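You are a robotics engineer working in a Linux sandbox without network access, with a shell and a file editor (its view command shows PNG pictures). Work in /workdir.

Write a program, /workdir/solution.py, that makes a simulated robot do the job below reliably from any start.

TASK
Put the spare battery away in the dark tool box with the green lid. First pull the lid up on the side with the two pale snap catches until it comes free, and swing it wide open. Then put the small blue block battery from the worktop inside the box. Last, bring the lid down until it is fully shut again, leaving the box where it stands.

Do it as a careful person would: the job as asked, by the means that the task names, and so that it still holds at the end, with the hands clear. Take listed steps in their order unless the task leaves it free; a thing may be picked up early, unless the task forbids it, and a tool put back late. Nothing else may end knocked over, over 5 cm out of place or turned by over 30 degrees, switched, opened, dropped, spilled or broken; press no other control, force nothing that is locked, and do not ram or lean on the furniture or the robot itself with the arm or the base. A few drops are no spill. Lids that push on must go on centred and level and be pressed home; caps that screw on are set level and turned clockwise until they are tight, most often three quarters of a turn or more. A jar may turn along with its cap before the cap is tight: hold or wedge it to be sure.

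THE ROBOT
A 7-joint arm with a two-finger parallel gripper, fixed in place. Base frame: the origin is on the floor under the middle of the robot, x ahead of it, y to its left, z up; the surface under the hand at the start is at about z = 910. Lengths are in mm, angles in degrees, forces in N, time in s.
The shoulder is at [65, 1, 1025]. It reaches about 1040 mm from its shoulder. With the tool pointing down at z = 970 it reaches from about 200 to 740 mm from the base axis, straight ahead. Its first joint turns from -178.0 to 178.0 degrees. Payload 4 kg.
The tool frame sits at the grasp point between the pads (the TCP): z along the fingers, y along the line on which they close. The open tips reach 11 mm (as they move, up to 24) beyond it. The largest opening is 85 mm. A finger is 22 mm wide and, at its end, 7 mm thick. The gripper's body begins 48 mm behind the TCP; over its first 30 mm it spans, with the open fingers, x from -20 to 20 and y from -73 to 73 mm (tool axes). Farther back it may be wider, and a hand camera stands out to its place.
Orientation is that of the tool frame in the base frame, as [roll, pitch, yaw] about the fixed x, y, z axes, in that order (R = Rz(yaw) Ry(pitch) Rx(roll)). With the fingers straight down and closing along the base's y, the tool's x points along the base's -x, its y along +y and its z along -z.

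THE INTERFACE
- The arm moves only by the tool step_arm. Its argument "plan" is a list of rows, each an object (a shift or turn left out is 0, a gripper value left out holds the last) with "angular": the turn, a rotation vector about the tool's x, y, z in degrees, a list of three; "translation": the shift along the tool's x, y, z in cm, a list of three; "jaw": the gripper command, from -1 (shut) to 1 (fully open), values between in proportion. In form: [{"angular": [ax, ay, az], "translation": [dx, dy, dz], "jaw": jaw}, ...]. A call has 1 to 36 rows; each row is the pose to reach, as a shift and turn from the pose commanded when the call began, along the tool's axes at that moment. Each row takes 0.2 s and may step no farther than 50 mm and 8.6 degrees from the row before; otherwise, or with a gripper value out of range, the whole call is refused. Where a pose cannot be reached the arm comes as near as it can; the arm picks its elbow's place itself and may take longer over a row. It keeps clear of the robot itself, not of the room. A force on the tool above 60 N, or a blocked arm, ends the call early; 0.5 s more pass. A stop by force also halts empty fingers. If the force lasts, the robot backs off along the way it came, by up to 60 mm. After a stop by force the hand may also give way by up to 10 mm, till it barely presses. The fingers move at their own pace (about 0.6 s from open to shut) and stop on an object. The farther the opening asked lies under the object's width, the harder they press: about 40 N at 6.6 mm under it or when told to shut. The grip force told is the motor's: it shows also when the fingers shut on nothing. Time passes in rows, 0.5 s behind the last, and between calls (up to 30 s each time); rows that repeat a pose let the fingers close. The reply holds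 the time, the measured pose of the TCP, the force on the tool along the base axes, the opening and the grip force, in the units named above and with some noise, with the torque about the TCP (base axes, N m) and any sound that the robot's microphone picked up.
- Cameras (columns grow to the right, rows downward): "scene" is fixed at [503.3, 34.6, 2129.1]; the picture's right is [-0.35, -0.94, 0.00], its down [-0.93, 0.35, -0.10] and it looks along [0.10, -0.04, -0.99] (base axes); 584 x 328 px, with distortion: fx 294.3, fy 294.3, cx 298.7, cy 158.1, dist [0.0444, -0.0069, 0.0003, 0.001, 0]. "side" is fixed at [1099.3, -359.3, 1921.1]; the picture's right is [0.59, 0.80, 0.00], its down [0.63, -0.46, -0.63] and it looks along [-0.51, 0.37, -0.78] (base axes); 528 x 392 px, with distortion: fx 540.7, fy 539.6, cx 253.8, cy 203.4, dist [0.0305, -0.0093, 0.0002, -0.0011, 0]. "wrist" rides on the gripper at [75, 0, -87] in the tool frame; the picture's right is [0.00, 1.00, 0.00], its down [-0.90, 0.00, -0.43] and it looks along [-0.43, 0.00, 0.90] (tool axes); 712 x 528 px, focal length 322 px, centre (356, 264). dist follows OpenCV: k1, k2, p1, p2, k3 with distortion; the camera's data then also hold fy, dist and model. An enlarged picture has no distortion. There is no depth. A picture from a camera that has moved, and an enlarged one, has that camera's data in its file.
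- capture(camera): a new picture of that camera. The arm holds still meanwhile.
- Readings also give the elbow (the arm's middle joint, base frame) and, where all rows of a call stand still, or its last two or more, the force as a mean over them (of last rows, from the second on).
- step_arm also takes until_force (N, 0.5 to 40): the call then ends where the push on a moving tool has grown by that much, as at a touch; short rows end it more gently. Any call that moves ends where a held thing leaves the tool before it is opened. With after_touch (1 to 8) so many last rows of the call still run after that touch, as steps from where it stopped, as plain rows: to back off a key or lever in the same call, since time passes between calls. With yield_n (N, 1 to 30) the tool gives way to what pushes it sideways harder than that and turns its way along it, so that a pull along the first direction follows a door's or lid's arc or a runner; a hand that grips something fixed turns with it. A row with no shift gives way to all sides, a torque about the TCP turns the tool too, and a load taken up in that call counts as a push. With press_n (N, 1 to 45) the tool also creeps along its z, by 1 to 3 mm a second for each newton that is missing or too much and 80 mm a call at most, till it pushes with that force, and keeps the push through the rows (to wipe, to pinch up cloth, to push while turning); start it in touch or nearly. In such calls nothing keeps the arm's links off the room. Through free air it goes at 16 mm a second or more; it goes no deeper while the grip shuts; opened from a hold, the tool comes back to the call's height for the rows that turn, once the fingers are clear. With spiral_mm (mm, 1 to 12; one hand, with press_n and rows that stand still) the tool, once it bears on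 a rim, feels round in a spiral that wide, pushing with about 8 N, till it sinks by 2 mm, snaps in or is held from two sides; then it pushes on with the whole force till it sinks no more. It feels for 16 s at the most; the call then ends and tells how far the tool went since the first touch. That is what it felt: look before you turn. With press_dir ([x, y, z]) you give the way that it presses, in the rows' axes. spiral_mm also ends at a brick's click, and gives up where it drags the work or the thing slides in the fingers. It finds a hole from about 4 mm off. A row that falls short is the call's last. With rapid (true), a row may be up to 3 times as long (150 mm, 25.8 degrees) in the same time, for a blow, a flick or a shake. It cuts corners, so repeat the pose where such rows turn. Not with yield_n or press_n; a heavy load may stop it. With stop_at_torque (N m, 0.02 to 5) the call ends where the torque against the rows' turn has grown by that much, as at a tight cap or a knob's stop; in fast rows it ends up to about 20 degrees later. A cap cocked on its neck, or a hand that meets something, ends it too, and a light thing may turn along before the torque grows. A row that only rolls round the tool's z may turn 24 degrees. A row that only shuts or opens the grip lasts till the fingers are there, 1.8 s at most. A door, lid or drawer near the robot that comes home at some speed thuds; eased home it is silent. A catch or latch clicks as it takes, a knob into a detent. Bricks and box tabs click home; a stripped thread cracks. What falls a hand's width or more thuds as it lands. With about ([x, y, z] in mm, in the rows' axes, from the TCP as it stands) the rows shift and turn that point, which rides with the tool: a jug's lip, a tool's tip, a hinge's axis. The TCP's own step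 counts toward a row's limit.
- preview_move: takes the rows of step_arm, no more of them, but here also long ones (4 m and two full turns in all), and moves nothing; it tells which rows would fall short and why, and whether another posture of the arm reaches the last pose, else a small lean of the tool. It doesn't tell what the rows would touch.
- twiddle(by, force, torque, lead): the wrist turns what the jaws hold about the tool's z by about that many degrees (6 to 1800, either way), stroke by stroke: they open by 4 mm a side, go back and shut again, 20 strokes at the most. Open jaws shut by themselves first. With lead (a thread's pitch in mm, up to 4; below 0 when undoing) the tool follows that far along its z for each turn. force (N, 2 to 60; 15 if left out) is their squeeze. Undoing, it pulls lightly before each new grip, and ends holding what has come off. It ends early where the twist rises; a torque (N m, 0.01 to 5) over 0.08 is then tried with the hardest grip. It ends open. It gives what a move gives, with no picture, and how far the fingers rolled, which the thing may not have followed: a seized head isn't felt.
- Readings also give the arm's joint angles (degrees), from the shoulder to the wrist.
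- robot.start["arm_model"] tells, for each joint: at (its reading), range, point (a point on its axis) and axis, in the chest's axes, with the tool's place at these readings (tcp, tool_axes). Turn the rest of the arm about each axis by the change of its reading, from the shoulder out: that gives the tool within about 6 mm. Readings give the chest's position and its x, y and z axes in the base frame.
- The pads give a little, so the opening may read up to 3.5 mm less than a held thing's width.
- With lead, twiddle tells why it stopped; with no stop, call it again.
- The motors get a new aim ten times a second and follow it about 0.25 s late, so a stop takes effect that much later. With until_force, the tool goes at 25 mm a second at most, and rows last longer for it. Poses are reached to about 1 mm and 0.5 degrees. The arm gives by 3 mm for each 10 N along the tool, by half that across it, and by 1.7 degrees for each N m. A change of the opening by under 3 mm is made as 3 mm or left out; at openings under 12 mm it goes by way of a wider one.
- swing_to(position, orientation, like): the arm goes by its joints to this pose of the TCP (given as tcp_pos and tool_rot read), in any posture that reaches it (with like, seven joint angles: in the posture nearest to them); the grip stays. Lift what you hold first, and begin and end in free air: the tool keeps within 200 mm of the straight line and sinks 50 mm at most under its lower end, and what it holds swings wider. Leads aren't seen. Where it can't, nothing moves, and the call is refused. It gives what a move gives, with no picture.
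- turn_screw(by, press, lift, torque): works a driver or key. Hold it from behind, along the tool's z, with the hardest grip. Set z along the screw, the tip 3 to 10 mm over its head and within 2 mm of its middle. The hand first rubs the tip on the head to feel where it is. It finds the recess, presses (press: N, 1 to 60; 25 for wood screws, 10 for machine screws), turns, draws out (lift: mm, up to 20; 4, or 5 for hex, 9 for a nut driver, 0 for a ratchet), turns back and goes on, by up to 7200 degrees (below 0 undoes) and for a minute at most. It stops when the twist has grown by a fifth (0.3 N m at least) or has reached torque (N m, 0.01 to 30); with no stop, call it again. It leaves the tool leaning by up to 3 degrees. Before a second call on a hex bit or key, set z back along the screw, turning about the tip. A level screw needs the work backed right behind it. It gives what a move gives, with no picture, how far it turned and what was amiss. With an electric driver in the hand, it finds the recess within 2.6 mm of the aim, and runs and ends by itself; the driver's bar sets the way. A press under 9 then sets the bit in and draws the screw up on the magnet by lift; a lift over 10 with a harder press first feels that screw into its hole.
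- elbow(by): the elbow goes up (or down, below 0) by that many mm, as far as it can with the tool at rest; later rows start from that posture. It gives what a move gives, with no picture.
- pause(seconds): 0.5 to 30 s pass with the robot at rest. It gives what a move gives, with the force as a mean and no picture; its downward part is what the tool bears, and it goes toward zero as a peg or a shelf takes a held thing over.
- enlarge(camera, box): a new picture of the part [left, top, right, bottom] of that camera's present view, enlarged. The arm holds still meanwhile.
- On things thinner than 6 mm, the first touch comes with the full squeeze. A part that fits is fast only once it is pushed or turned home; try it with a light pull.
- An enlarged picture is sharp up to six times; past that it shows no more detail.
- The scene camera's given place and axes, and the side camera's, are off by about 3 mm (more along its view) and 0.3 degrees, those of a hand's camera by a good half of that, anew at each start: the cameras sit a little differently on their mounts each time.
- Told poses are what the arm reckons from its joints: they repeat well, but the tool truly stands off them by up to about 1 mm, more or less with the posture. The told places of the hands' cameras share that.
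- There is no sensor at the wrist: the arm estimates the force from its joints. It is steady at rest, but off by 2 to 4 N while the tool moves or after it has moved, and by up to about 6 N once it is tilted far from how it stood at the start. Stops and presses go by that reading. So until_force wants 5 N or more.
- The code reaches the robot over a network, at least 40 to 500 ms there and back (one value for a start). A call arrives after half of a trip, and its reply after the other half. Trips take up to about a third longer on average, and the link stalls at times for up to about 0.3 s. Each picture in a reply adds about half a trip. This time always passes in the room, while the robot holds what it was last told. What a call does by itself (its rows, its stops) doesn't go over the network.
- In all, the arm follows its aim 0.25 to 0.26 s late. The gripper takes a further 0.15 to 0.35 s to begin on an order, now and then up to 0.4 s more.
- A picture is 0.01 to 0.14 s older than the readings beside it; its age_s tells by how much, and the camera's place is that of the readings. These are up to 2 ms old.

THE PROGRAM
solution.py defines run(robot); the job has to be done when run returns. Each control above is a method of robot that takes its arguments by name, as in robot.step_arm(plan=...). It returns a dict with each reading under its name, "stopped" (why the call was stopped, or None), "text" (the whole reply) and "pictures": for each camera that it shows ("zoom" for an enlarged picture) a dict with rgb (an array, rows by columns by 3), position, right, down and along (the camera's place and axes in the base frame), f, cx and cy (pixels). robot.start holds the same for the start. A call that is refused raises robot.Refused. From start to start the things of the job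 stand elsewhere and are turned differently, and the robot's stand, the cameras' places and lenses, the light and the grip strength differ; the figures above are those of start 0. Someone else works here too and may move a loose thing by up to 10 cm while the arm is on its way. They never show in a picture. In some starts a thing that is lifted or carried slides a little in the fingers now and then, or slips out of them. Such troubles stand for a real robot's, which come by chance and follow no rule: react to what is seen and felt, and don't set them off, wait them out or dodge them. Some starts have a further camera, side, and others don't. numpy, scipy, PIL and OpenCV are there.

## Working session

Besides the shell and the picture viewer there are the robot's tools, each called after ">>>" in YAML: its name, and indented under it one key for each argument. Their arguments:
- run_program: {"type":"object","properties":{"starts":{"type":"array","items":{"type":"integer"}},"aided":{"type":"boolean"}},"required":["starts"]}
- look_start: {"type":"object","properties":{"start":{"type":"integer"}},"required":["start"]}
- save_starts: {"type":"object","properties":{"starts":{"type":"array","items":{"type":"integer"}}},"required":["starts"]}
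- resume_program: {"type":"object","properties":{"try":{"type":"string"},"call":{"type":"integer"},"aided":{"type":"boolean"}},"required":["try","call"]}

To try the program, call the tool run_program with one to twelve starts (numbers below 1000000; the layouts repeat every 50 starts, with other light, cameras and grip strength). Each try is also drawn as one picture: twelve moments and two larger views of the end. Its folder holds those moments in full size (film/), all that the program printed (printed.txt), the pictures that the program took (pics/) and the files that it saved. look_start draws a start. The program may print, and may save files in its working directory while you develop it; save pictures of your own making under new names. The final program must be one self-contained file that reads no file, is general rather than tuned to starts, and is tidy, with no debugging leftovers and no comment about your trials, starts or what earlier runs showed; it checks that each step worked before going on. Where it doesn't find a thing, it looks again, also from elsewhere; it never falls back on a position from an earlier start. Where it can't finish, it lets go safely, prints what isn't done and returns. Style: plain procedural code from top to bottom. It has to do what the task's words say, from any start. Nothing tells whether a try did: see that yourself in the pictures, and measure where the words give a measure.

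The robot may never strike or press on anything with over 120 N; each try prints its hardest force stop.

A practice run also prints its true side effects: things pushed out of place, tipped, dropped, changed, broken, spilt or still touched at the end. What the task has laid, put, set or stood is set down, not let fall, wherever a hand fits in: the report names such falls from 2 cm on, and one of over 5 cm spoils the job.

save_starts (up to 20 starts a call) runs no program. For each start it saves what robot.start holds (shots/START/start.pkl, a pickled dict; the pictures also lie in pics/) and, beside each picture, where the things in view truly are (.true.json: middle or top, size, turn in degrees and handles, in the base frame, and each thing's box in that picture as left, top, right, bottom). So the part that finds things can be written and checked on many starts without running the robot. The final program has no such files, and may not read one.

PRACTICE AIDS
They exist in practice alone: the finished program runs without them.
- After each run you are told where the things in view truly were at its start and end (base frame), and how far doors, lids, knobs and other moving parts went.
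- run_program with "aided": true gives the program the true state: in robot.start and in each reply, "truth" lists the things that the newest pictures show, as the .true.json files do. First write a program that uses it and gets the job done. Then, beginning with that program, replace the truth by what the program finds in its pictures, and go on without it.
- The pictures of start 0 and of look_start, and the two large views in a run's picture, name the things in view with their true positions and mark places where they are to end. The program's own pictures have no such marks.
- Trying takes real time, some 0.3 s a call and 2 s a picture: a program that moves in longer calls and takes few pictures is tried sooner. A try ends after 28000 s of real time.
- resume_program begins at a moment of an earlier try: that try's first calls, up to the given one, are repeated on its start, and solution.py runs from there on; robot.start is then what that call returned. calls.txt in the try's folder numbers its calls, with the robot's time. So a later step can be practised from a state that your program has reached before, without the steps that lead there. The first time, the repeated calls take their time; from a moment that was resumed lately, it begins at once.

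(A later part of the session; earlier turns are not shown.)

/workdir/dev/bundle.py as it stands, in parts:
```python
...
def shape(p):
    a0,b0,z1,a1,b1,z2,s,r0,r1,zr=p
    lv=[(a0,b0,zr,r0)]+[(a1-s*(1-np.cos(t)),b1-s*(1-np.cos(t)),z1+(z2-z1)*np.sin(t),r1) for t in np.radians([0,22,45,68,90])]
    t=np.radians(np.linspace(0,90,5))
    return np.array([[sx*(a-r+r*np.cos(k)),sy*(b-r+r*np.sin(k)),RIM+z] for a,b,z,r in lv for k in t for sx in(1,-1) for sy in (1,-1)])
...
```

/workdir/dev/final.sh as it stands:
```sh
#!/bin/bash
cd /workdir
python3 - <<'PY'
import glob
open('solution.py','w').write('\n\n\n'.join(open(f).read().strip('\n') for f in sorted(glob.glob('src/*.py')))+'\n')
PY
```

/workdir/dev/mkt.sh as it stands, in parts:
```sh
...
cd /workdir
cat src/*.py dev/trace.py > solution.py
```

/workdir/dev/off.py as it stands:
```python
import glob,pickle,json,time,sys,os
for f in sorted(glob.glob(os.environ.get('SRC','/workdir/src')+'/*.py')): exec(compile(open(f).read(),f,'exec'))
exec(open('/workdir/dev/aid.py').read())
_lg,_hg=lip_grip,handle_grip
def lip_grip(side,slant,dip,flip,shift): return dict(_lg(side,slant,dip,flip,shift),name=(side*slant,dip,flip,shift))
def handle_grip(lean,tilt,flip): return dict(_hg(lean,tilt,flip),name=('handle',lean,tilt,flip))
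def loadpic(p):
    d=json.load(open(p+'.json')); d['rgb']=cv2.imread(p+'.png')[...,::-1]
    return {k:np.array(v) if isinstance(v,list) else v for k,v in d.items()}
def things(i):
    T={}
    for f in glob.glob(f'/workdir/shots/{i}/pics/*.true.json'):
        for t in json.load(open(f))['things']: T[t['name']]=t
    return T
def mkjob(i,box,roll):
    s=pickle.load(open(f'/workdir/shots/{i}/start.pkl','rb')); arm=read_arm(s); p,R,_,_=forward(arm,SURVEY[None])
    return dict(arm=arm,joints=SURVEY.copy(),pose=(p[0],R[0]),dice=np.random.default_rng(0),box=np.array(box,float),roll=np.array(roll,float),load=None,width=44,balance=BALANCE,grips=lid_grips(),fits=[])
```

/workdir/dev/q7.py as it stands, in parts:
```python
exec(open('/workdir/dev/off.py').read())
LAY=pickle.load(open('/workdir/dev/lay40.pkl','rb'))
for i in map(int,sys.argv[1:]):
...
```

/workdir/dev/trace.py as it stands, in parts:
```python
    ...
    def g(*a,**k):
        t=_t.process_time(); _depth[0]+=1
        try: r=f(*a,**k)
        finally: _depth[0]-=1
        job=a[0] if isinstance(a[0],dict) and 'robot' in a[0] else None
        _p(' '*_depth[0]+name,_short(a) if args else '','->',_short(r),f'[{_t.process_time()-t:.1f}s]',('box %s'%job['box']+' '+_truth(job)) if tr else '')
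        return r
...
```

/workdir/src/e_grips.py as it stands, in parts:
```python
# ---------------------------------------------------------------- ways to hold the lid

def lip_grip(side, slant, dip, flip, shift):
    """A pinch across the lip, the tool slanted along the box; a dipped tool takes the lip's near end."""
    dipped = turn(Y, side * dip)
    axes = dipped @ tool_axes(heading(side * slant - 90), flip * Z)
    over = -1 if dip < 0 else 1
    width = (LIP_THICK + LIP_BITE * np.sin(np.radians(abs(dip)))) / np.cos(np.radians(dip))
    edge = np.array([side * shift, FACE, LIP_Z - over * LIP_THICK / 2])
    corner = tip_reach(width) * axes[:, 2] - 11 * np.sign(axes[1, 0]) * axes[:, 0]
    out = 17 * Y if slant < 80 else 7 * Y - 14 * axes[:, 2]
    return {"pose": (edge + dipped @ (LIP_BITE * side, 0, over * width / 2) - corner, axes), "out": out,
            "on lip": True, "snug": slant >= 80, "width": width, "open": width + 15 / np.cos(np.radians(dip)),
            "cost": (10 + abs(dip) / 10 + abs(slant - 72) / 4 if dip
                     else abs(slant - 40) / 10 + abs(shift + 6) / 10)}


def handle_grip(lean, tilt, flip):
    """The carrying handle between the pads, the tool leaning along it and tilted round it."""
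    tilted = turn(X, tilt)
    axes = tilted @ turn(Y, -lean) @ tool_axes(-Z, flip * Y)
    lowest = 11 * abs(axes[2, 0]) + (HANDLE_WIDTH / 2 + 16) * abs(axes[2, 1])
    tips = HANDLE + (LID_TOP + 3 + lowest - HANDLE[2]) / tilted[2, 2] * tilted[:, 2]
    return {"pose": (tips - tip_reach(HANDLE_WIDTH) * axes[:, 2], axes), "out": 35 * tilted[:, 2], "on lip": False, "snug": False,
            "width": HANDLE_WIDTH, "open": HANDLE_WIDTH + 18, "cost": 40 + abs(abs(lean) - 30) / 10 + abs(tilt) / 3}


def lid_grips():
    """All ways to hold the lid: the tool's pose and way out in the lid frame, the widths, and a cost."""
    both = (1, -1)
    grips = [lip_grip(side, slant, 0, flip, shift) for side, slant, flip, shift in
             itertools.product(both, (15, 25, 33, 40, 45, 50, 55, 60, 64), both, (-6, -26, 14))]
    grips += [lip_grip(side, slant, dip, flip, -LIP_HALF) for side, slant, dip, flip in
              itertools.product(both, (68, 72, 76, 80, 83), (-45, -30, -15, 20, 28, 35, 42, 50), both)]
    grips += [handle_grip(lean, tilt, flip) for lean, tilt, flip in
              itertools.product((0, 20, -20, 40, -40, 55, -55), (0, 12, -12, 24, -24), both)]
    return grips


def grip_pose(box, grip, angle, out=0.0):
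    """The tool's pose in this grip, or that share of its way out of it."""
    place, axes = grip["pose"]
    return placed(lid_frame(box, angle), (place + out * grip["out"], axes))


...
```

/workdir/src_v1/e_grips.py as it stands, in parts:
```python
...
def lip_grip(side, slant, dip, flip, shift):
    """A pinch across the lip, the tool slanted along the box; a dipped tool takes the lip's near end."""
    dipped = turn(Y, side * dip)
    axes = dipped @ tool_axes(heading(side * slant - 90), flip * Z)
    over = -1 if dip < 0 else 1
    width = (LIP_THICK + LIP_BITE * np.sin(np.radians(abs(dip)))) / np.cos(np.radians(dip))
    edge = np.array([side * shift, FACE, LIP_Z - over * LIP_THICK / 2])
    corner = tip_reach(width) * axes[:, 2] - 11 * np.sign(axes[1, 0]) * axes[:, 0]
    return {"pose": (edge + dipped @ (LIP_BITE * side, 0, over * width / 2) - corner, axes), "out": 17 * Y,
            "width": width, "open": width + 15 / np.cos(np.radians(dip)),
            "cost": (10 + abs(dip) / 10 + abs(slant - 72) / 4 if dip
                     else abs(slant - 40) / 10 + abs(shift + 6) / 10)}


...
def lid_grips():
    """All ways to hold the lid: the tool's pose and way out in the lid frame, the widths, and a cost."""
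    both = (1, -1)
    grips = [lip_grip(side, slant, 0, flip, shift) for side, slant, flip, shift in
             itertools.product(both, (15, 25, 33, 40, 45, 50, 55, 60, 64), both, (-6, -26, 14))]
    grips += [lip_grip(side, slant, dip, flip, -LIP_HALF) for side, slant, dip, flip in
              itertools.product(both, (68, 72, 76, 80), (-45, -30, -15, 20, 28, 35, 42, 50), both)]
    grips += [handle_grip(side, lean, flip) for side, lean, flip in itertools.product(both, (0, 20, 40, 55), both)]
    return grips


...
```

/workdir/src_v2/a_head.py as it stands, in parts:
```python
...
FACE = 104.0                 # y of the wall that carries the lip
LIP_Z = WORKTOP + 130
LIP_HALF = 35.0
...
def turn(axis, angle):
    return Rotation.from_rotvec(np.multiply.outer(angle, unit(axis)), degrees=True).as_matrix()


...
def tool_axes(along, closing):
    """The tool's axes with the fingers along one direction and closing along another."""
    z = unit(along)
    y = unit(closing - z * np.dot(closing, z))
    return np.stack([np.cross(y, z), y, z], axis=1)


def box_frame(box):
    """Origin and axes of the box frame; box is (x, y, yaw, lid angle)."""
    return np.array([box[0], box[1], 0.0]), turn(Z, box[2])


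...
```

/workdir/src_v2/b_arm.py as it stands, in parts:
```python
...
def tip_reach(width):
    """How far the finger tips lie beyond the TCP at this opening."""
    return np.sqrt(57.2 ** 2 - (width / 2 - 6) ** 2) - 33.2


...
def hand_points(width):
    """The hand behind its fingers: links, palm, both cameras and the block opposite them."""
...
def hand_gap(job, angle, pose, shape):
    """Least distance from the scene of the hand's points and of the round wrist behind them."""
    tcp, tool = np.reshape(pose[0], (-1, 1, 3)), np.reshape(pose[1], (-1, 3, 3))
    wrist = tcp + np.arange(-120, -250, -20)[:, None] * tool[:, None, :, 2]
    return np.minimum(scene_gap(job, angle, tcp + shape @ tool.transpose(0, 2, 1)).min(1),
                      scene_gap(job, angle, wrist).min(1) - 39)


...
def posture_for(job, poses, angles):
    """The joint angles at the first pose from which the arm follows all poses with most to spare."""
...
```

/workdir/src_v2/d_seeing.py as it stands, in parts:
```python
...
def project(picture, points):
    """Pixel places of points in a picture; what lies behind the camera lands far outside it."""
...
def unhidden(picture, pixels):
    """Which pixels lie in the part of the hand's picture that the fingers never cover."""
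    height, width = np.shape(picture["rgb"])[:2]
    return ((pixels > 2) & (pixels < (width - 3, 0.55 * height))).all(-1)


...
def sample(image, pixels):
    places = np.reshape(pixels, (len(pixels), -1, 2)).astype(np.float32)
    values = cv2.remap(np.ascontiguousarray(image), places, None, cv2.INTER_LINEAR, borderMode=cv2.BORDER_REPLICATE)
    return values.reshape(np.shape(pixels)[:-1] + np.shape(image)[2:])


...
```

```bash
cd /workdir && python3 - <<'E'
import pickle,cv2,numpy as np,glob
exec(open('/workdir/dev/off.py').read())
out=[]
for d in sorted(glob.glob('runs/02[4-9]_start*'))+sorted(glob.glob('runs/03*')):
    try: L=pickle.load(open(d+'/out.pkl','rb'))
    except Exception: continue
    for k,e in enumerate(L):
        if e['camera']!='wrist' or e['box'] is None or e['box'][3]!=0 or k<4: continue
        b=e['box']; pic=e['pic']; o,a=box_frame(b); lip=o+a@(0,FACE+4,LIP_Z)
        eye=(np.array(pic['position'])-lip)@a
        px=project(pic,lip[None])[0]
        if eye[1]>60 and unhidden(pic,px[None]).all() and 70<px[0]<640 and px[1]>50: out.append((np.linalg.norm(eye),d,k,pic,px,b,eye))
out.sort(key=lambda x:x[0]); ims=[]
for r,d,k,pic,px,b,eye in out[:6]:
    print(round(r),d,k,eye.round())
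    o,a=box_frame(b); g=np.stack(np.meshgrid(np.arange(-160,160,.5),np.arange(30,-40,-.5)),-1)
    P=o+np.stack([g[...,0],np.full(g.shape[:2],FACE+3),LIP_Z+g[...,1]],-1)@a.T
    im=sample(np.asarray(pic['rgb']),project(pic,P)); im=(255*(im/255.)**.5).astype(np.uint8)
    for x in (-35,35): im[:12,int((x+160)*2)]=(255,0,0)
    ims.append(im)
cv2.imwrite('dev/lipviews.png',np.vstack(ims)[...,::-1])
E
```

```text
312 runs/025_start19 20 [ 87.  95. 284.]
362 runs/025_start3 4 [ 42. 174. 315.]
363 runs/024_start3 4 [ 42. 175. 316.]
364 runs/030_start62 4 [-84. 181. 305.]
366 runs/024_start13 18 [-121.  123.  323.]
377 runs/026_start70 4 [-15. 218. 308.]
```

View /workdir/dev/lipviews.png

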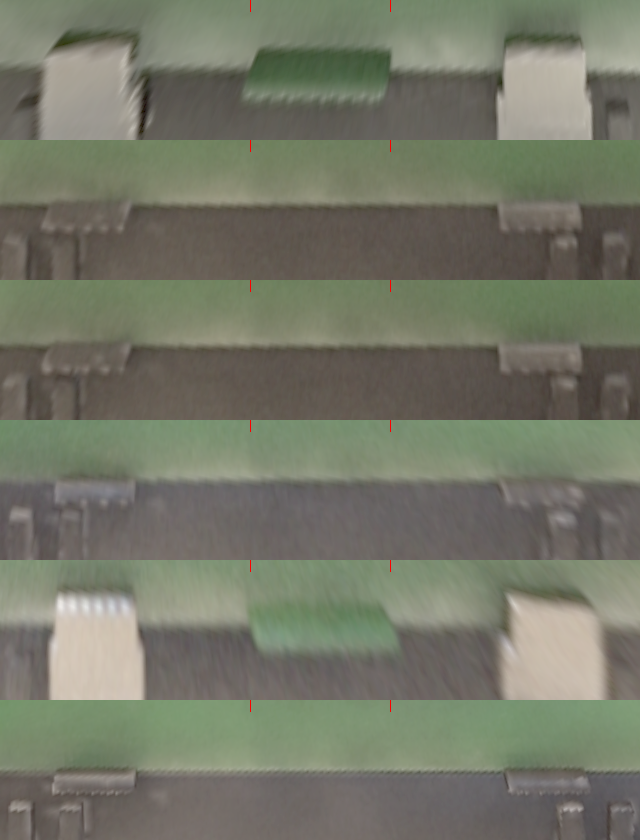

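```bash
cd /workdir && cp src_v2/e_grips.py src/e_grips.py && python3 - <<'E'
p='src/e_grips.py'; s=open(p).read()
s=s.replace('''    out = 17 * Y if slant < 80 else 7 * Y - 14 * axes[:, 2]
''','').replace('''axes), "out": out,''','''axes), "out": 17 * Y,''').replace("(68, 72, 76, 80, 83)","(68, 72, 76, 80)")
s=s.replace('''def handle_grip(''','''def span_grip(tilt, lean, flip):
    """The lip's two ends between the pads, the tool coming from above and tilted away from the lid's wall."""
    tilted = turn(X, -tilt)
    axes = tilted @ turn(Y, -lean) @ tool_axes(-Z, flip * X)
    width = 2 * LIP_HALF * np.cos(np.radians(lean))
    corner = np.array([0, FACE, LIP_Z - max(9 - tilt / 5, 0)])
    tips = corner + tilted @ (0, 11, 0) + LIP_HALF * abs(np.sin(np.radians(lean))) * axes[:, 2]
    return {"pose": (tips - tip_reach(width) * axes[:, 2], axes), "out": 10 * Y + 22 * tilted[:, 2], "on lip": True,
            "width": width, "open": 85, "cost": SPAN_COST + abs(tilt - 15) / 10 + abs(lean) / 3}


def handle_grip(''')
s=s.replace('''    grips += [handle_grip(''','''    grips += [span_grip(tilt, lean, flip) for tilt, lean, flip in
              itertools.product((0, 8, 15, 25, 35, 50, 65), (0, 10, -10, 20, -20), both)]
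    grips += [handle_grip(''')
s=s.replace("# ---------------------------------------------------------------- ways to hold the lid\n","# ---------------------------------------------------------------- ways to hold the lid\nSPAN_COST = 8\n")
open(p,'w').write(s)
for p in ('dev/off.py','dev/trace.py'):
    s=open(p).read()
    s=s.replace("def handle_grip(lean","_sg=span_grip\ndef span_grip(tilt,lean,flip): return dict(_sg(tilt,lean,flip),name=('span',tilt,lean,flip))\ndef handle_grip(lean")
    open(p,'w').write(s)
E
cat > dev/q8.py <<'E'
exec(open('/workdir/dev/off.py').read())
LAY=pickle.load(open('/workdir/dev/lay40.pkl','rb'))
for i in map(int,sys.argv[1:]):
    b,r,_,_=LAY[i]; job=mkjob(i,b,r); print(i,b,r)
    for flip in (1,-1):
      for tilt in (0,8,15,25,35,50):
        row=[]
        for lean in (-30,-20,-10,0,10,20,30):
            g=span_grip(tilt,lean,flip); sp=[]
            for end in (69,103):
                ang=[0]+list(np.linspace(0,end,10))+[end]; poses=[grip_pose(b,g,a,k in (0,len(ang)-1)) for k,a in enumerate(ang)]
                sh=hand_points(g['open'])
                gap=min(hand_gap(job,a,p,sh)[0] for p,a in zip(poses,ang))
                sp.append(posture_for(job,poses,ang)[1] if gap>-12 else -1)
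            row.append('%3d/%2d/%2d'%(gap,*sp))
        print('%2d %2d'%(flip,tilt),' | '.join(row))
E
python3 dev/q8.py 18 22 34
```

```text
18 [ 824.  -171.  -167.8   -0. ] [ 730. -460.]
 1  0  -6/ 0/ 0 |  -7/ 0/ 0 |  -2/ 0/ 0 |  -1/ 0/ 0 |  -2/ 0/ 0 |  -7/ 0/ 0 |  -6/ 0/ 0
 1  8  -5/ 0/ 0 |  -3/ 0/ 0 |   3/ 0/ 0 |   5/ 0/ 0 |   3/ 0/ 0 |  -3/ 0/ 0 |  -5/ 0/ 0
 1 15 -13/-1/-1 |  -3/ 0/ 0 |   8/ 0/ 0 |  12/ 0/ 0 |   8/ 0/ 0 |   0/ 0/ 0 |  -4/ 0/ 0
 1 25 -34/-1/-1 | -13/-1/-1 |  11/ 0/ 0 |  21/ 0/ 0 |  13/ 0/ 0 |   3/ 0/ 0 |  -3/ 0/ 0
 1 35 -35/-1/-1 | -14/-1/-1 |  11/ 0/ 0 |  29/ 0/ 0 |  18/ 0/ 0 |   7/ 0/ 0 |  -3/ 0/ 0
 1 50 -48/-1/-1 | -25/-1/-1 |  11/ 0/ 0 |  29/ 0/ 0 |  24/ 0/ 0 |  10/ 0/ 0 |  -3/ 0/ 0
-1  0  -6/ 0/ 0 |  -7/ 0/ 0 |  -2/ 0/ 0 |  -1/ 0/ 0 |  -2/ 0/ 0 |  -7/ 0/ 0 |  -6/ 0/ 0
-1  8  -5/ 0/ 0 |  -3/ 0/ 0 |   3/ 0/ 0 |   5/ 0/ 0 |   3/ 0/ 0 |  -3/ 0/ 0 |  -5/ 0/ 0
-1 15  -4/ 0/ 0 |   0/ 0/ 0 |   8/ 0/ 0 |  12/ 0/ 0 |   8/ 0/ 0 |   0/ 0/ 0 |  -4/ 0/ 0
-1 25  -4/ 0/ 0 |   3/ 0/ 0 |  13/ 0/ 0 |  21/ 0/ 0 |  13/ 0/ 0 |   3/ 0/ 0 |  -3/ 0/ 0
-1 35 -23/-1/-1 |   0/ 0/ 0 |  18/ 0/ 0 |  29/ 0/ 0 |  18/ 0/ 0 |   7/ 0/ 0 |  -3/ 0/ 0
-1 50 -48/-1/-1 | -25/-1/-1 |  12/ 0/ 0 |  29/ 0/ 0 |  24/ 0/ 0 |  10/ 0/ 0 |  -3/ 0/ 0
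22 [ 725.  -208.  -163.4   -0. ] [ 730. -460.]
 1  0 -39/-1/-1 | -30/-1/-1 | -19/-1/-1 |  -6/ 0/ 0 |  -2/ 0/ 0 |  -7/ 0/ 0 |  -6/ 0/ 0
 1  8 -47/-1/-1 | -38/-1/-1 | -25/-1/-1 | -10/ 0/ 0 |   3/ 0/ 0 |  -3/ 0/ 0 |  -5/ 0/ 0
 1 15 -57/-1/-1 | -49/-1/-1 | -31/-1/-1 | -10/ 0/ 0 |  -1/ 0/ 0 |   0/ 0/ 0 |  -4/ 0/ 0
 1 25 -62/-1/-1 | -49/-1/-1 | -38/-1/-1 | -23/-1/-1 | -17/-1/-1 |  -1/ 0/ 0 |  -3/ 0/ 0
 1 35 -63/-1/-1 | -58/-1/-1 | -51/-1/-1 | -35/-1/-1 | -25/-1/-1 | -14/-1/-1 |  -3/ 0/ 0
 1 50 -78/-1/-1 | -75/-1/-1 | -60/-1/-1 | -48/-1/-1 | -41/-1/-1 | -26/-1/-1 | -15/-1/-1
-1  0  -6/ 3/ 3 |  -7/ 0/ 0 |  -2/ 0/ 0 |  -1/ 0/ 0 |  -2/ 0/ 0 |  -7/ 0/ 0 |  -6/ 0/ 0
-1  8 -16/-1/-1 | -13/-1/-1 |  -7/ 0/ 0 |   4/ 0/ 0 |   3/ 0/ 0 |  -3/ 0/ 0 |  -5/ 0/ 0
-1 15 -28/-1/-1 | -24/-1/-1 | -18/-1/-1 |  -4/ 0/ 0 |   8/ 0/ 0 |   0/ 0/ 0 |  -4/ 0/ 0
-1 25 -44/-1/-1 | -39/-1/-1 | -29/-1/-1 | -14/-1/-1 |  -9/ 0/ 0 |  -1/ 0/ 0 |  -3/ 0/ 0
-1 35 -56/-1/-1 | -53/-1/-1 | -45/-1/-1 | -30/-1/-1 | -25/-1/-1 | -14/-1/-1 |  -3/ 0/ 0
-1 50 -78/-1/-1 | -75/-1/-1 | -60/-1/-1 | -48/-1/-1 | -41/-1/-1 | -26/-1/-1 | -15/-1/-1
34 [ 723.  -121.   -90.5   -0. ] [ 780. -460.]
 1  0  -6/ 0/ 0 |  -7/ 0/ 0 |  -2/ 0/ 0 |  -1/ 0/ 0 |  -2/ 0/ 0 |  -7/ 0/ 0 |  -6/ 0/ 0
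 1  8  -5/ 0/ 0 |  -3/ 0/ 0 |   3/ 0/ 0 |   5/ 0/ 0 |   3/ 0/ 0 |  -3/ 0/ 0 |  -5/ 0/ 0
 1 15  -4/ 0/ 0 |   0/ 0/ 0 |   8/ 0/ 0 |  12/ 0/ 0 |   8/ 0/ 0 |   0/ 0/ 0 |  -4/ 0/ 0
 1 25  -3/ 0/ 0 |   3/ 0/ 0 |  13/ 0/ 0 |  21/ 0/ 0 |  13/ 0/ 0 |   3/ 0/ 0 |  -3/ 0/ 0
 1 35  -3/ 0/ 0 |   7/ 0/ 0 |  18/ 0/ 0 |  29/ 0/ 0 |  18/ 0/ 0 |   7/ 0/ 0 |  -3/ 0/ 0
 1 50  -3/ 0/ 0 |  10/ 0/ 0 |   6/ 0/ 0 |  -1/ 0/ 0 |   5/ 0/ 0 |  10/ 0/ 0 |  -3/ 0/ 0
-1  0  -6/ 0/ 0 |  -7/ 0/ 0 |  -2/ 0/ 0 |  -1/ 0/ 0 |  -2/ 0/ 0 |  -7/ 0/ 0 |  -6/ 0/ 0
-1  8  -5/ 0/ 0 |  -3/ 0/ 0 |   3/ 0/ 0 |   5/ 0/ 0 |   3/ 0/ 0 |  -3/ 0/ 0 |  -5/ 0/ 0
-1 15  -4/ 0/ 0 |   0/ 0/ 0 |   8/ 0/ 0 |  12/ 0/ 0 |   8/ 0/ 0 |   0/ 0/ 0 |  -4/ 0/ 0
-1 25  -3/ 0/ 0 |   3/ 0/ 0 |  13/ 0/ 0 |  21/ 0/ 0 |  13/ 0/ 0 |   3/ 0/ 0 |  -3/ 0/ 0
-1 35  -3/ 0/ 0 |   7/ 0/ 0 |  18/ 0/ 0 |  29/ 0/ 0 |  18/ 0/ 0 |   7/ 0/ 0 |  -3/ 0/ 0
-1 50  -3/ 0/ 0 |  10/ 0/ 0 |   6/ 0/ 0 |  -1/ 0/ 0 |   5/ 0/ 0 |  10/ 0/ 0 |  -3/ 0/ 0
```

```bash
cd /workdir && cp src_v2/e_grips.py src/e_grips.py && python3 - <<'E'
p='src/e_grips.py'; s=open(p).read()
s=s.replace('''    out = 17 * Y if slant < 80 else 7 * Y - 14 * axes[:, 2]
''','').replace('''axes), "out": out,''','''axes), "out": 17 * Y,''').replace("(68, 72, 76, 80, 83)","(68, 72, 76, 80)")
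open(p,'w').write(s)
for p in ('dev/off.py','dev/trace.py'):
    s=open(p).read()
    s=s.replace("_sg=span_grip\ndef span_grip(tilt,lean,flip): return dict(_sg(tilt,lean,flip),name=('span',tilt,lean,flip))\n","")
    open(p,'w').write(s)
E
diff src/e_grips.py src_v2/e_grips.py; bash dev/final.sh; awk 'length>120{print FILENAME": "FNR}' solution.py; python3 - <<'E'
import ast,re
src=open('/workdir/solution.py').read(); t=ast.parse(src)
names=[n.name for n in t.body if isinstance(n,ast.FunctionDef)]+[x.id for n in t.body if isinstance(n,ast.Assign) for tg in n.targets for x in ast.walk(tg) if isinstance(x,ast.Name)]
used={n.id for n in ast.walk(t) if isinstance(n,ast.Name) and isinstance(n.ctx,ast.Load)}
print('unused',[n for n in names if n not in used])
for f in t.body:
    if isinstance(f,ast.FunctionDef):
        st={n.id for n in ast.walk(f) if isinstance(n,ast.Name) and isinstance(n.ctx,ast.Store)}|{a.arg for a in f.args.args}
        ld={n.id for n in ast.walk(f) if isinstance(n,ast.Name) and isinstance(n.ctx,ast.Load)}
        if st-ld-{'_'}: print(f.name,st-ld-{'_'})
print(len(src.splitlines()), re.findall(r'truth|open\(|pickle',src))
E
ls runs | sed 's/.*_start//' | sort -n | uniq | tr '\n' ' '
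```

```text
11c11,12
<     return {"pose": (edge + dipped @ (LIP_BITE * side, 0, over * width / 2) - corner, axes), "out": 17 * Y,
---
>     out = 17 * Y if slant < 80 else 7 * Y - 14 * axes[:, 2]
>     return {"pose": (edge + dipped @ (LIP_BITE * side, 0, over * width / 2) - corner, axes), "out": out,
33c34
<               itertools.product(both, (68, 72, 76, 80), (-45, -30, -15, 20, 28, 35, 42, 50), both)]
---
>               itertools.product(both, (68, 72, 76, 80, 83), (-45, -30, -15, 20, 28, 35, 42, 50), both)]
unused ['run']
1236 ['open(', 'open(', 'open(', 'open(']
0 1 2 3 4 5 6 7 8 9 10 11 12 13 14 15 16 17 18 19 20 21 22 23 24 25 26 27 28 29 30 31 32 33 34 35 36 37 38 39 52 60 62 65 68 70 75 79 84 118 
```

>>> run_program:
  starts: [150,151,152,153,154,155,156,157,158,159,160,161]
  aided: false

```text
start 150: the program ran to its end; ended at 217 s after 116 calls; force stops 0; side effects: none; picture: runs/033_start150/film.png
truly, at the start (base frame, mm): tool box lid middle [784.0, -91.0, 1077.0], turned to -0.0 degrees (shut 0.0, open 105.0); new battery middle [487.0, 197.0, 918.0], turned 100.0 degrees; tool box middle [784.0, -90.0, 971.0], turned -13.0 degrees; roasting trivet middle [695.0, 200.0, 922.0], turned -90.0 degrees
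truly, at the end (base frame, mm): tool box lid middle [779.0, -89.0, 1077.0], turned to -0.0 degrees (shut 0.0, open 105.0); new battery middle [702.0, -69.0, 922.0], turned -12.0 degrees; tool box middle [780.0, -88.0, 971.0], turned -13.0 degrees
truly, parts that move: tool box lid turns from 0 (shut) to 105 (open) degrees: -0 at the start, -0 to 105 on the way, -0 at the end; microwave door turns from 0 (shut) to 95 (open) degrees: 0 at the start, 0 to 0 on the way, 0 at the end; microwave stop button slides from 0 (shut) to 2 (open) mm: -0 at the start, -0 to -0 on the way, -0 at the end; microwave time dial turns from 0 (shut) to 300 (open) degrees: 0 at the start, 0 to 0 on the way, 0 at the end; microwave start button slides from 0 (shut) to 2 (open) mm: -0 at the start, -0 to -0 on the way, -0 at the end; pepper mill head turns from 0 (shut) to 360 (open) degrees: -0 at the start, -0 to -0 on the way, -0 at the end
Done: the battery is in the tool box and the lid is shut.

start 151: the program ran to its end; ended at 247 s after 138 calls; force stops 0; side effects: none; picture: runs/033_start151/film.png
truly, at the start (base frame, mm): tool box lid middle [780.0, -87.0, 1077.0], turned to -0.0 degrees (shut 0.0, open 105.0); new battery middle [477.0, 250.0, 918.0], turned -133.0 degrees; tool box middle [780.0, -86.0, 971.0], turned 16.0 degrees
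truly, at the end (base frame, mm): tool box lid middle [780.0, -85.0, 1077.0], turned to -0.0 degrees (shut 0.0, open 105.0); new battery middle [707.0, -104.0, 922.0], turned -163.0 degrees; tool box middle [779.0, -84.0, 971.0], turned 16.0 degrees
truly, parts that move: tool box lid turns from 0 (shut) to 105 (open) degrees: -0 at the start, -0 to 105 on the way, -0 at the end; microwave time dial turns from 0 (shut) to 300 (open) degrees: 0 at the start, 0 to 0 on the way, 0 at the end; microwave start button slides from 0 (shut) to 2 (open) mm: -0 at the start, -0 to -0 on the way, -0 at the end; microwave door turns from 0 (shut) to 95 (open) degrees: 0 at the start, 0 to 0 on the way, 0 at the end; front side wall socket switch turns from 0 (shut) to 16 (open) degrees: 16 at the start, 16 to 16 on the way, 16 at the end; back side wall socket switch turns from 0 (shut) to 16 (open) degrees: 16 at the start, 16 to 16 on the way, 16 at the end
Done: the battery is in the tool box and the lid is shut.

start 152: the program ran to its end; ended at 545 s after 243 calls; force stops 0; side effects: none; picture: runs/033_start152/film.png
truly, at the start (base frame, mm): tool box lid middle [680.0, -107.0, 1077.0], turned to -0.0 degrees (shut 0.0, open 105.0); new battery middle [571.0, 108.0, 918.0], turned 63.0 degrees; tool box middle [680.0, -106.0, 971.0], turned 5.0 degrees; utensil drawer middle [565.0, -246.0, 800.0], slid to 0.0 (shut 0.0, open 430.0)
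truly, at the end (base frame, mm): tool box lid middle [684.0, -104.0, 1077.0], turned to -0.0 degrees (shut 0.0, open 105.0); new battery middle [687.0, -103.0, 922.0], turned 5.0 degrees; tool box middle [684.0, -103.0, 971.0], turned 5.0 degrees
truly, parts that move: tool box lid turns from 0 (shut) to 105 (open) degrees: -0 at the start, -0 to 105 on the way, -0 at the end; utensil drawer slides from 0 (shut) to 430 (open) mm: 0 at the start, 0 to 0 on the way, 0 at the end; microwave door turns from 0 (shut) to 95 (open) degrees: 0 at the start, 0 to 0 on the way, 0 at the end; microwave time dial turns from 0 (shut) to 300 (open) degrees: 0 at the start, 0 to 0 on the way, 0 at the end; microwave start button slides from 0 (shut) to 2 (open) mm: -0 at the start, -0 to -0 on the way, -0 at the end; back side wall socket switch turns from 0 (shut) to 16 (open) degrees: 16 at the start, 16 to 16 on the way, 16 at the end; front side wall socket switch turns from 0 (shut) to 16 (open) degrees: 16 at the start, 16 to 16 on the way, 16 at the end; pepper mill head turns from 0 (shut) to 360 (open) degrees: -0 at the start, -0 to -0 on the way, -0 at the end
Done: the battery is in the tool box and the lid is shut.

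start 153: the program ran to its end; ended at 77 s after 46 calls; force stops 0; side effects: none; picture: runs/033_start153/film.png
truly, at the start (base frame, mm): tool box lid middle [586.0, -69.0, 1077.0], turned to -0.0 degrees (shut 0.0, open 105.0); new battery middle [547.0, 258.0, 918.0], turned 148.0 degrees; tool box middle [585.0, -70.0, 971.0], turned 135.0 degrees
truly, at the end (base frame, mm): tool box lid middle [586.0, -69.0, 1077.0], turned to -0.0 degrees (shut 0.0, open 105.0); new battery middle [547.0, 258.0, 918.0], turned 148.0 degrees; tool box middle [585.0, -70.0, 971.0], turned 135.0 degrees
truly, parts that move: tool box lid turns from 0 (shut) to 105 (open) degrees: -0 at the start, -0 to -0 on the way, -0 at the end
Not done: the side with the catches was not found.

start 154: the program ran to its end; ended at 322 s after 164 calls; force stops 0; side effects: none; picture: runs/033_start154/film.png
truly, at the start (base frame, mm): tool box lid middle [499.0, -240.0, 1077.0], turned to -0.0 degrees (shut 0.0, open 105.0); new battery middle [431.0, 21.0, 918.0], turned 143.0 degrees; tool box middle [500.0, -240.0, 971.0], turned -100.0 degrees
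truly, at the end (base frame, mm): tool box lid middle [496.0, -239.0, 1077.0], turned to -0.0 degrees (shut 0.0, open 105.0); new battery middle [525.0, -244.0, 922.0], turned 126.0 degrees; tool box middle [497.0, -239.0, 971.0], turned -99.0 degrees
truly, parts that move: tool box lid turns from 0 (shut) to 105 (open) degrees: -0 at the start, -0 to 105 on the way, -0 at the end; cutlery drawer slides from 0 (shut) to 430 (open) mm: 0 at the start, 0 to 0 on the way, 0 at the end; front side wall socket switch turns from 0 (shut) to 16 (open) degrees: 16 at the start, 16 to 16 on the way, 16 at the end; back side wall socket switch turns from 0 (shut) to 16 (open) degrees: 16 at the start, 16 to 16 on the way, 16 at the end; microwave start button slides from 0 (shut) to 2 (open) mm: -0 at the start, -0 to -0 on the way, -0 at the end; utensil drawer slides from 0 (shut) to 430 (open) mm: 0 at the start, 0 to 0 on the way, 0 at the end
Done: the battery is in the tool box and the lid is shut.

start 155: the program ran to its end; ended at 213 s after 122 calls; force stops 0; side effects: none; picture: runs/033_start155/film.png
truly, at the start (base frame, mm): tool box lid middle [751.0, -144.0, 1077.0], turned to -0.0 degrees (shut 0.0, open 105.0); new battery middle [456.0, 178.0, 918.0], turned 175.0 degrees; tool box middle [751.0, -143.0, 971.0], turned -27.0 degrees
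truly, at the end (base frame, mm): tool box lid middle [751.0, -144.0, 1077.0], turned to -0.0 degrees (shut 0.0, open 105.0); new battery middle [684.0, -107.0, 922.0], turned 153.0 degrees; tool box middle [751.0, -143.0, 971.0], turned -27.0 degrees
truly, parts that move: tool box lid turns from 0 (shut) to 105 (open) degrees: -0 at the start, -0 to 105 on the way, -0 at the end; front side wall socket switch turns from 0 (shut) to 16 (open) degrees: 16 at the start, 16 to 16 on the way, 16 at the end; back side wall socket switch turns from 0 (shut) to 16 (open) degrees: 16 at the start, 16 to 16 on the way, 16 at the end; microwave door turns from 0 (shut) to 95 (open) degrees: 0 at the start, 0 to 0 on the way, 0 at the end; microwave time dial turns from 0 (shut) to 300 (open) degrees: 0 at the start, 0 to 0 on the way, 0 at the end; microwave stop button slides from 0 (shut) to 2 (open) mm: -0 at the start, -0 to -0 on the way, -0 at the end; microwave start button slides from 0 (shut) to 2 (open) mm: -0 at the start, -0 to -0 on the way, -0 at the end; pepper mill head turns from 0 (shut) to 360 (open) degrees: -0 at the start, -0 to -0 on the way, -0 at the end
Done: the battery is in the tool box and the lid is shut.

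start 156: the program ran to its end; ended at 218 s after 121 calls; force stops 0; side effects: none; picture: runs/033_start156/film.png
truly, at the start (base frame, mm): tool box lid middle [796.0, -157.0, 1077.0], turned to -0.0 degrees (shut 0.0, open 105.0); new battery middle [528.0, -120.0, 918.0], turned 27.0 degrees; tool box middle [796.0, -158.0, 971.0], turned 152.0 degrees; roasting trivet middle [745.0, 150.0, 922.0], turned -90.0 degrees; utensil drawer middle [615.0, -346.0, 800.0], slid to 0.0 (shut 0.0, open 430.0)
truly, at the end (base frame, mm): tool box lid middle [796.0, -157.0, 1077.0], turned to -0.0 degrees (shut 0.0, open 105.0); new battery middle [723.0, -102.0, 922.0], turned 17.0 degrees; tool box middle [796.0, -158.0, 971.0], turned 152.0 degrees
truly, parts that move: tool box lid turns from 0 (shut) to 105 (open) degrees: -0 at the start, -0 to 105 on the way, -0 at the end; utensil drawer slides from 0 (shut) to 430 (open) mm: 0 at the start, 0 to 0 on the way, 0 at the end; microwave door turns from 0 (shut) to 95 (open) degrees: 0 at the start, 0 to 0 on the way, 0 at the end; microwave time dial turns from 0 (shut) to 300 (open) degrees: 0 at the start, 0 to 0 on the way, 0 at the end; microwave stop button slides from 0 (shut) to 2 (open) mm: -0 at the start, -0 to -0 on the way, -0 at the end; microwave start button slides from 0 (shut) to 2 (open) mm: -0 at the start, -0 to -0 on the way, -0 at the end
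Done: the battery is in the tool box and the lid is shut.

start 157: the program ran to its end; ended at 295 s after 152 calls; force stops 0; side effects: none; picture: runs/033_start157/film.png
truly, at the start (base frame, mm): tool box lid middle [824.0, -145.0, 1077.0], turned to -0.0 degrees (shut 0.0, open 105.0); new battery middle [450.0, -15.0, 918.0], turned -69.0 degrees; tool box middle [824.0, -146.0, 971.0], turned -167.0 degrees
truly, at the end (base frame, mm): tool box lid middle [824.0, -144.0, 1077.0], turned to -0.0 degrees (shut 0.0, open 105.0); new battery middle [780.0, -150.0, 922.0], turned -167.0 degrees; tool box middle [824.0, -145.0, 971.0], turned -167.0 degrees
truly, parts that move: tool box lid turns from 0 (shut) to 105 (open) degrees: -0 at the start, -0 to 105 on the way, -0 at the end; utensil drawer slides from 0 (shut) to 430 (open) mm: 0 at the start, 0 to 0 on the way, 0 at the end; front side wall socket switch turns from 0 (shut) to 16 (open) degrees: 16 at the start, 16 to 16 on the way, 16 at the end; back side wall socket switch turns from 0 (shut) to 16 (open) degrees: 16 at the start, 16 to 16 on the way, 16 at the end; microwave time dial turns from 0 (shut) to 300 (open) degrees: 0 at the start, 0 to 0 on the way, 0 at the end; microwave stop button slides from 0 (shut) to 2 (open) mm: -0 at the start, -0 to -0 on the way, -0 at the end; microwave start button slides from 0 (shut) to 2 (open) mm: -0 at the start, -0 to -0 on the way, -0 at the end; microwave door turns from 0 (shut) to 95 (open) degrees: 0 at the start, 0 to 0 on the way, 0 at the end
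Done: the battery is in the tool box and the lid is shut.

start 158: the program ran to its end; ended at 259 s after 148 calls; force stops 0; side effects: none; picture: runs/033_start158/film.png
truly, at the start (base frame, mm): tool box lid middle [659.0, -226.0, 1077.0], turned to -0.0 degrees (shut 0.0, open 105.0); new battery middle [631.0, 35.0, 918.0], turned -57.0 degrees; tool box middle [659.0, -225.0, 971.0], turned -12.0 degrees; roasting trivet middle [795.0, 200.0, 922.0], turned -90.0 degrees; cutlery drawer middle [665.0, 279.0, 800.0], slid to 0.0 (shut 0.0, open 430.0)
truly, at the end (base frame, mm): tool box lid middle [659.0, -226.0, 1077.0], turned to -0.0 degrees (shut 0.0, open 105.0); new battery middle [626.0, -232.0, 922.0], turned -57.0 degrees; tool box middle [659.0, -225.0, 971.0], turned -12.0 degrees
truly, parts that move: tool box lid turns from 0 (shut) to 105 (open) degrees: -0 at the start, -0 to 105 on the way, -0 at the end; cutlery drawer slides from 0 (shut) to 430 (open) mm: 0 at the start, 0 to 0 on the way, 0 at the end; utensil drawer slides from 0 (shut) to 430 (open) mm: 0 at the start, 0 to 0 on the way, 0 at the end; front side wall socket switch turns from 0 (shut) to 16 (open) degrees: 16 at the start, 16 to 16 on the way, 16 at the end; back side wall socket switch turns from 0 (shut) to 16 (open) degrees: 16 at the start, 16 to 16 on the way, 16 at the end; plate drawer slides from 0 (shut) to 430 (open) mm: 0 at the start, 0 to 0 on the way, 0 at the end; microwave door turns from 0 (shut) to 95 (open) degrees: 0 at the start, 0 to 0 on the way, 0 at the end; microwave time dial turns from 0 (shut) to 300 (open) degrees: 0 at the start, 0 to 0 on the way, 0 at the end
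The battery slipped out of the fingers.
The battery slipped out of the fingers.
Done: the battery is in the tool box and the lid is shut.

start 159: the program ran to its end; ended at 337 s after 170 calls; force stops 0; side effects: none; picture: runs/033_start159/film.png
truly, at the start (base frame, mm): tool box lid middle [668.0, -154.0, 1077.0], turned to -0.0 degrees (shut 0.0, open 105.0); new battery middle [443.0, 176.0, 918.0], turned -54.0 degrees; tool box middle [668.0, -155.0, 971.0], turned -154.0 degrees
truly, at the end (base frame, mm): tool box lid middle [668.0, -154.0, 1077.0], turned to -0.0 degrees (shut 0.0, open 105.0); new battery middle [642.0, -168.0, 922.0], turned -154.0 degrees; tool box middle [668.0, -155.0, 971.0], turned -154.0 degrees
truly, parts that move: tool box lid turns from 0 (shut) to 105 (open) degrees: -0 at the start, -0 to 105 on the way, -0 at the end; microwave door turns from 0 (shut) to 95 (open) degrees: 0 at the start, 0 to 0 on the way, 0 at the end; microwave time dial turns from 0 (shut) to 300 (open) degrees: 0 at the start, 0 to 0 on the way, 0 at the end; microwave stop button slides from 0 (shut) to 2 (open) mm: -0 at the start, -0 to -0 on the way, -0 at the end; microwave start button slides from 0 (shut) to 2 (open) mm: -0 at the start, -0 to -0 on the way, -0 at the end; front side wall socket switch turns from 0 (shut) to 16 (open) degrees: 16 at the start, 16 to 16 on the way, 16 at the end; back side wall socket switch turns from 0 (shut) to 16 (open) degrees: 16 at the start, 16 to 16 on the way, 16 at the end
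The battery slipped out of the fingers.
Done: the battery is in the tool box and the lid is shut.

start 160: the program ran to its end; ended at 397 s after 186 calls; force stops 0; side effects: none; picture: runs/033_start160/film.png
truly, at the start (base frame, mm): tool box lid middle [490.0, -167.0, 1077.0], turned to -0.0 degrees (shut 0.0, open 105.0); new battery middle [413.0, 267.0, 918.0], turned 6.0 degrees; tool box middle [491.0, -167.0, 971.0], turned -85.0 degrees; utensil drawer middle [615.0, -296.0, 800.0], slid to 0.0 (shut 0.0, open 430.0); roasting trivet middle [745.0, 200.0, 922.0], turned -90.0 degrees
truly, at the end (base frame, mm): tool box lid middle [496.0, -167.0, 1077.0], turned to -0.0 degrees (shut 0.0, open 105.0); new battery middle [486.0, -165.0, 922.0], turned 49.0 degrees; tool box middle [497.0, -166.0, 971.0], turned -85.0 degrees
truly, parts that move: tool box lid turns from 0 (shut) to 105 (open) degrees: -0 at the start, -0 to 105 on the way, -0 at the end; utensil drawer slides from 0 (shut) to 430 (open) mm: 0 at the start, 0 to 0 on the way, 0 at the end; cutlery drawer slides from 0 (shut) to 430 (open) mm: 0 at the start, 0 to 0 on the way, 0 at the end; microwave door turns from 0 (shut) to 95 (open) degrees: 0 at the start, 0 to 0 on the way, 0 at the end; plate drawer slides from 0 (shut) to 430 (open) mm: 0 at the start, 0 to 0 on the way, 0 at the end; oven temperature dial turns from 0 (shut) to 260 (open) degrees: 0 at the start, 0 to 0 on the way, 0 at the end; tea towel drawer slides from 0 (shut) to 430 (open) mm: 0 at the start, 0 to 0 on the way, 0 at the end
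Done: the battery is in the tool box and the lid is shut.

start 161: the program ran to its end; ended at 197 s after 114 calls; force stops 0; side effects: none; picture: runs/033_start161/film.png
truly, at the start (base frame, mm): tool box lid middle [752.0, -149.0, 1077.0], turned to -0.0 degrees (shut 0.0, open 105.0); new battery middle [488.0, 170.0, 918.0], turned -20.0 degrees; tool box middle [752.0, -150.0, 971.0], turned 164.0 degrees
truly, at the end (base frame, mm): tool box lid middle [753.0, -147.0, 1077.0], turned to -0.0 degrees (shut 0.0, open 105.0); new battery middle [684.0, -124.0, 922.0], turned -16.0 degrees; tool box middle [753.0, -148.0, 971.0], turned 164.0 degrees
truly, parts that move: tool box lid turns from 0 (shut) to 105 (open) degrees: -0 at the start, -0 to 105 on the way, -0 at the end; microwave door turns from 0 (shut) to 95 (open) degrees: 0 at the start, 0 to 0 on the way, 0 at the end; microwave stop button slides from 0 (shut) to 2 (open) mm: -0 at the start, -0 to -0 on the way, -0 at the end; microwave time dial turns from 0 (shut) to 300 (open) degrees: 0 at the start, 0 to 0 on the way, 0 at the end; microwave start button slides from 0 (shut) to 2 (open) mm: -0 at the start, -0 to -0 on the way, -0 at the end; front side wall socket switch turns from 0 (shut) to 16 (open) degrees: 16 at the start, 16 to 16 on the way, 16 at the end; back side wall socket switch turns from 0 (shut) to 16 (open) degrees: 16 at the start, 16 to 16 on the way, 16 at the end
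Done: the battery is in the tool box and the lid is shut.
```

```bash
cd /workdir && ls runs/033_start153/pics | grep png | tr '\n' ' '; python3 - <<'E'
import glob,cv2,numpy as np
fs=sorted(glob.glob('/workdir/runs/033_start153/pics/*wrist.png'))[1:]
ims=[cv2.resize(cv2.imread(f),(474,352)) for f in fs][:9]
while len(ims)%3: ims.append(ims[0]*0)
cv2.imwrite('/workdir/dev/a.png',np.vstack([np.hstack(ims[i:i+3]) for i in range(0,len(ims),3)]))
E
```

```text
000_scene.png 000_side.png 000_wrist.png 011_wrist.png 013_scene.png 019_wrist.png 026_wrist.png 033_wrist.png 037_wrist.png 045_wrist.png 051_wrist.png 
```

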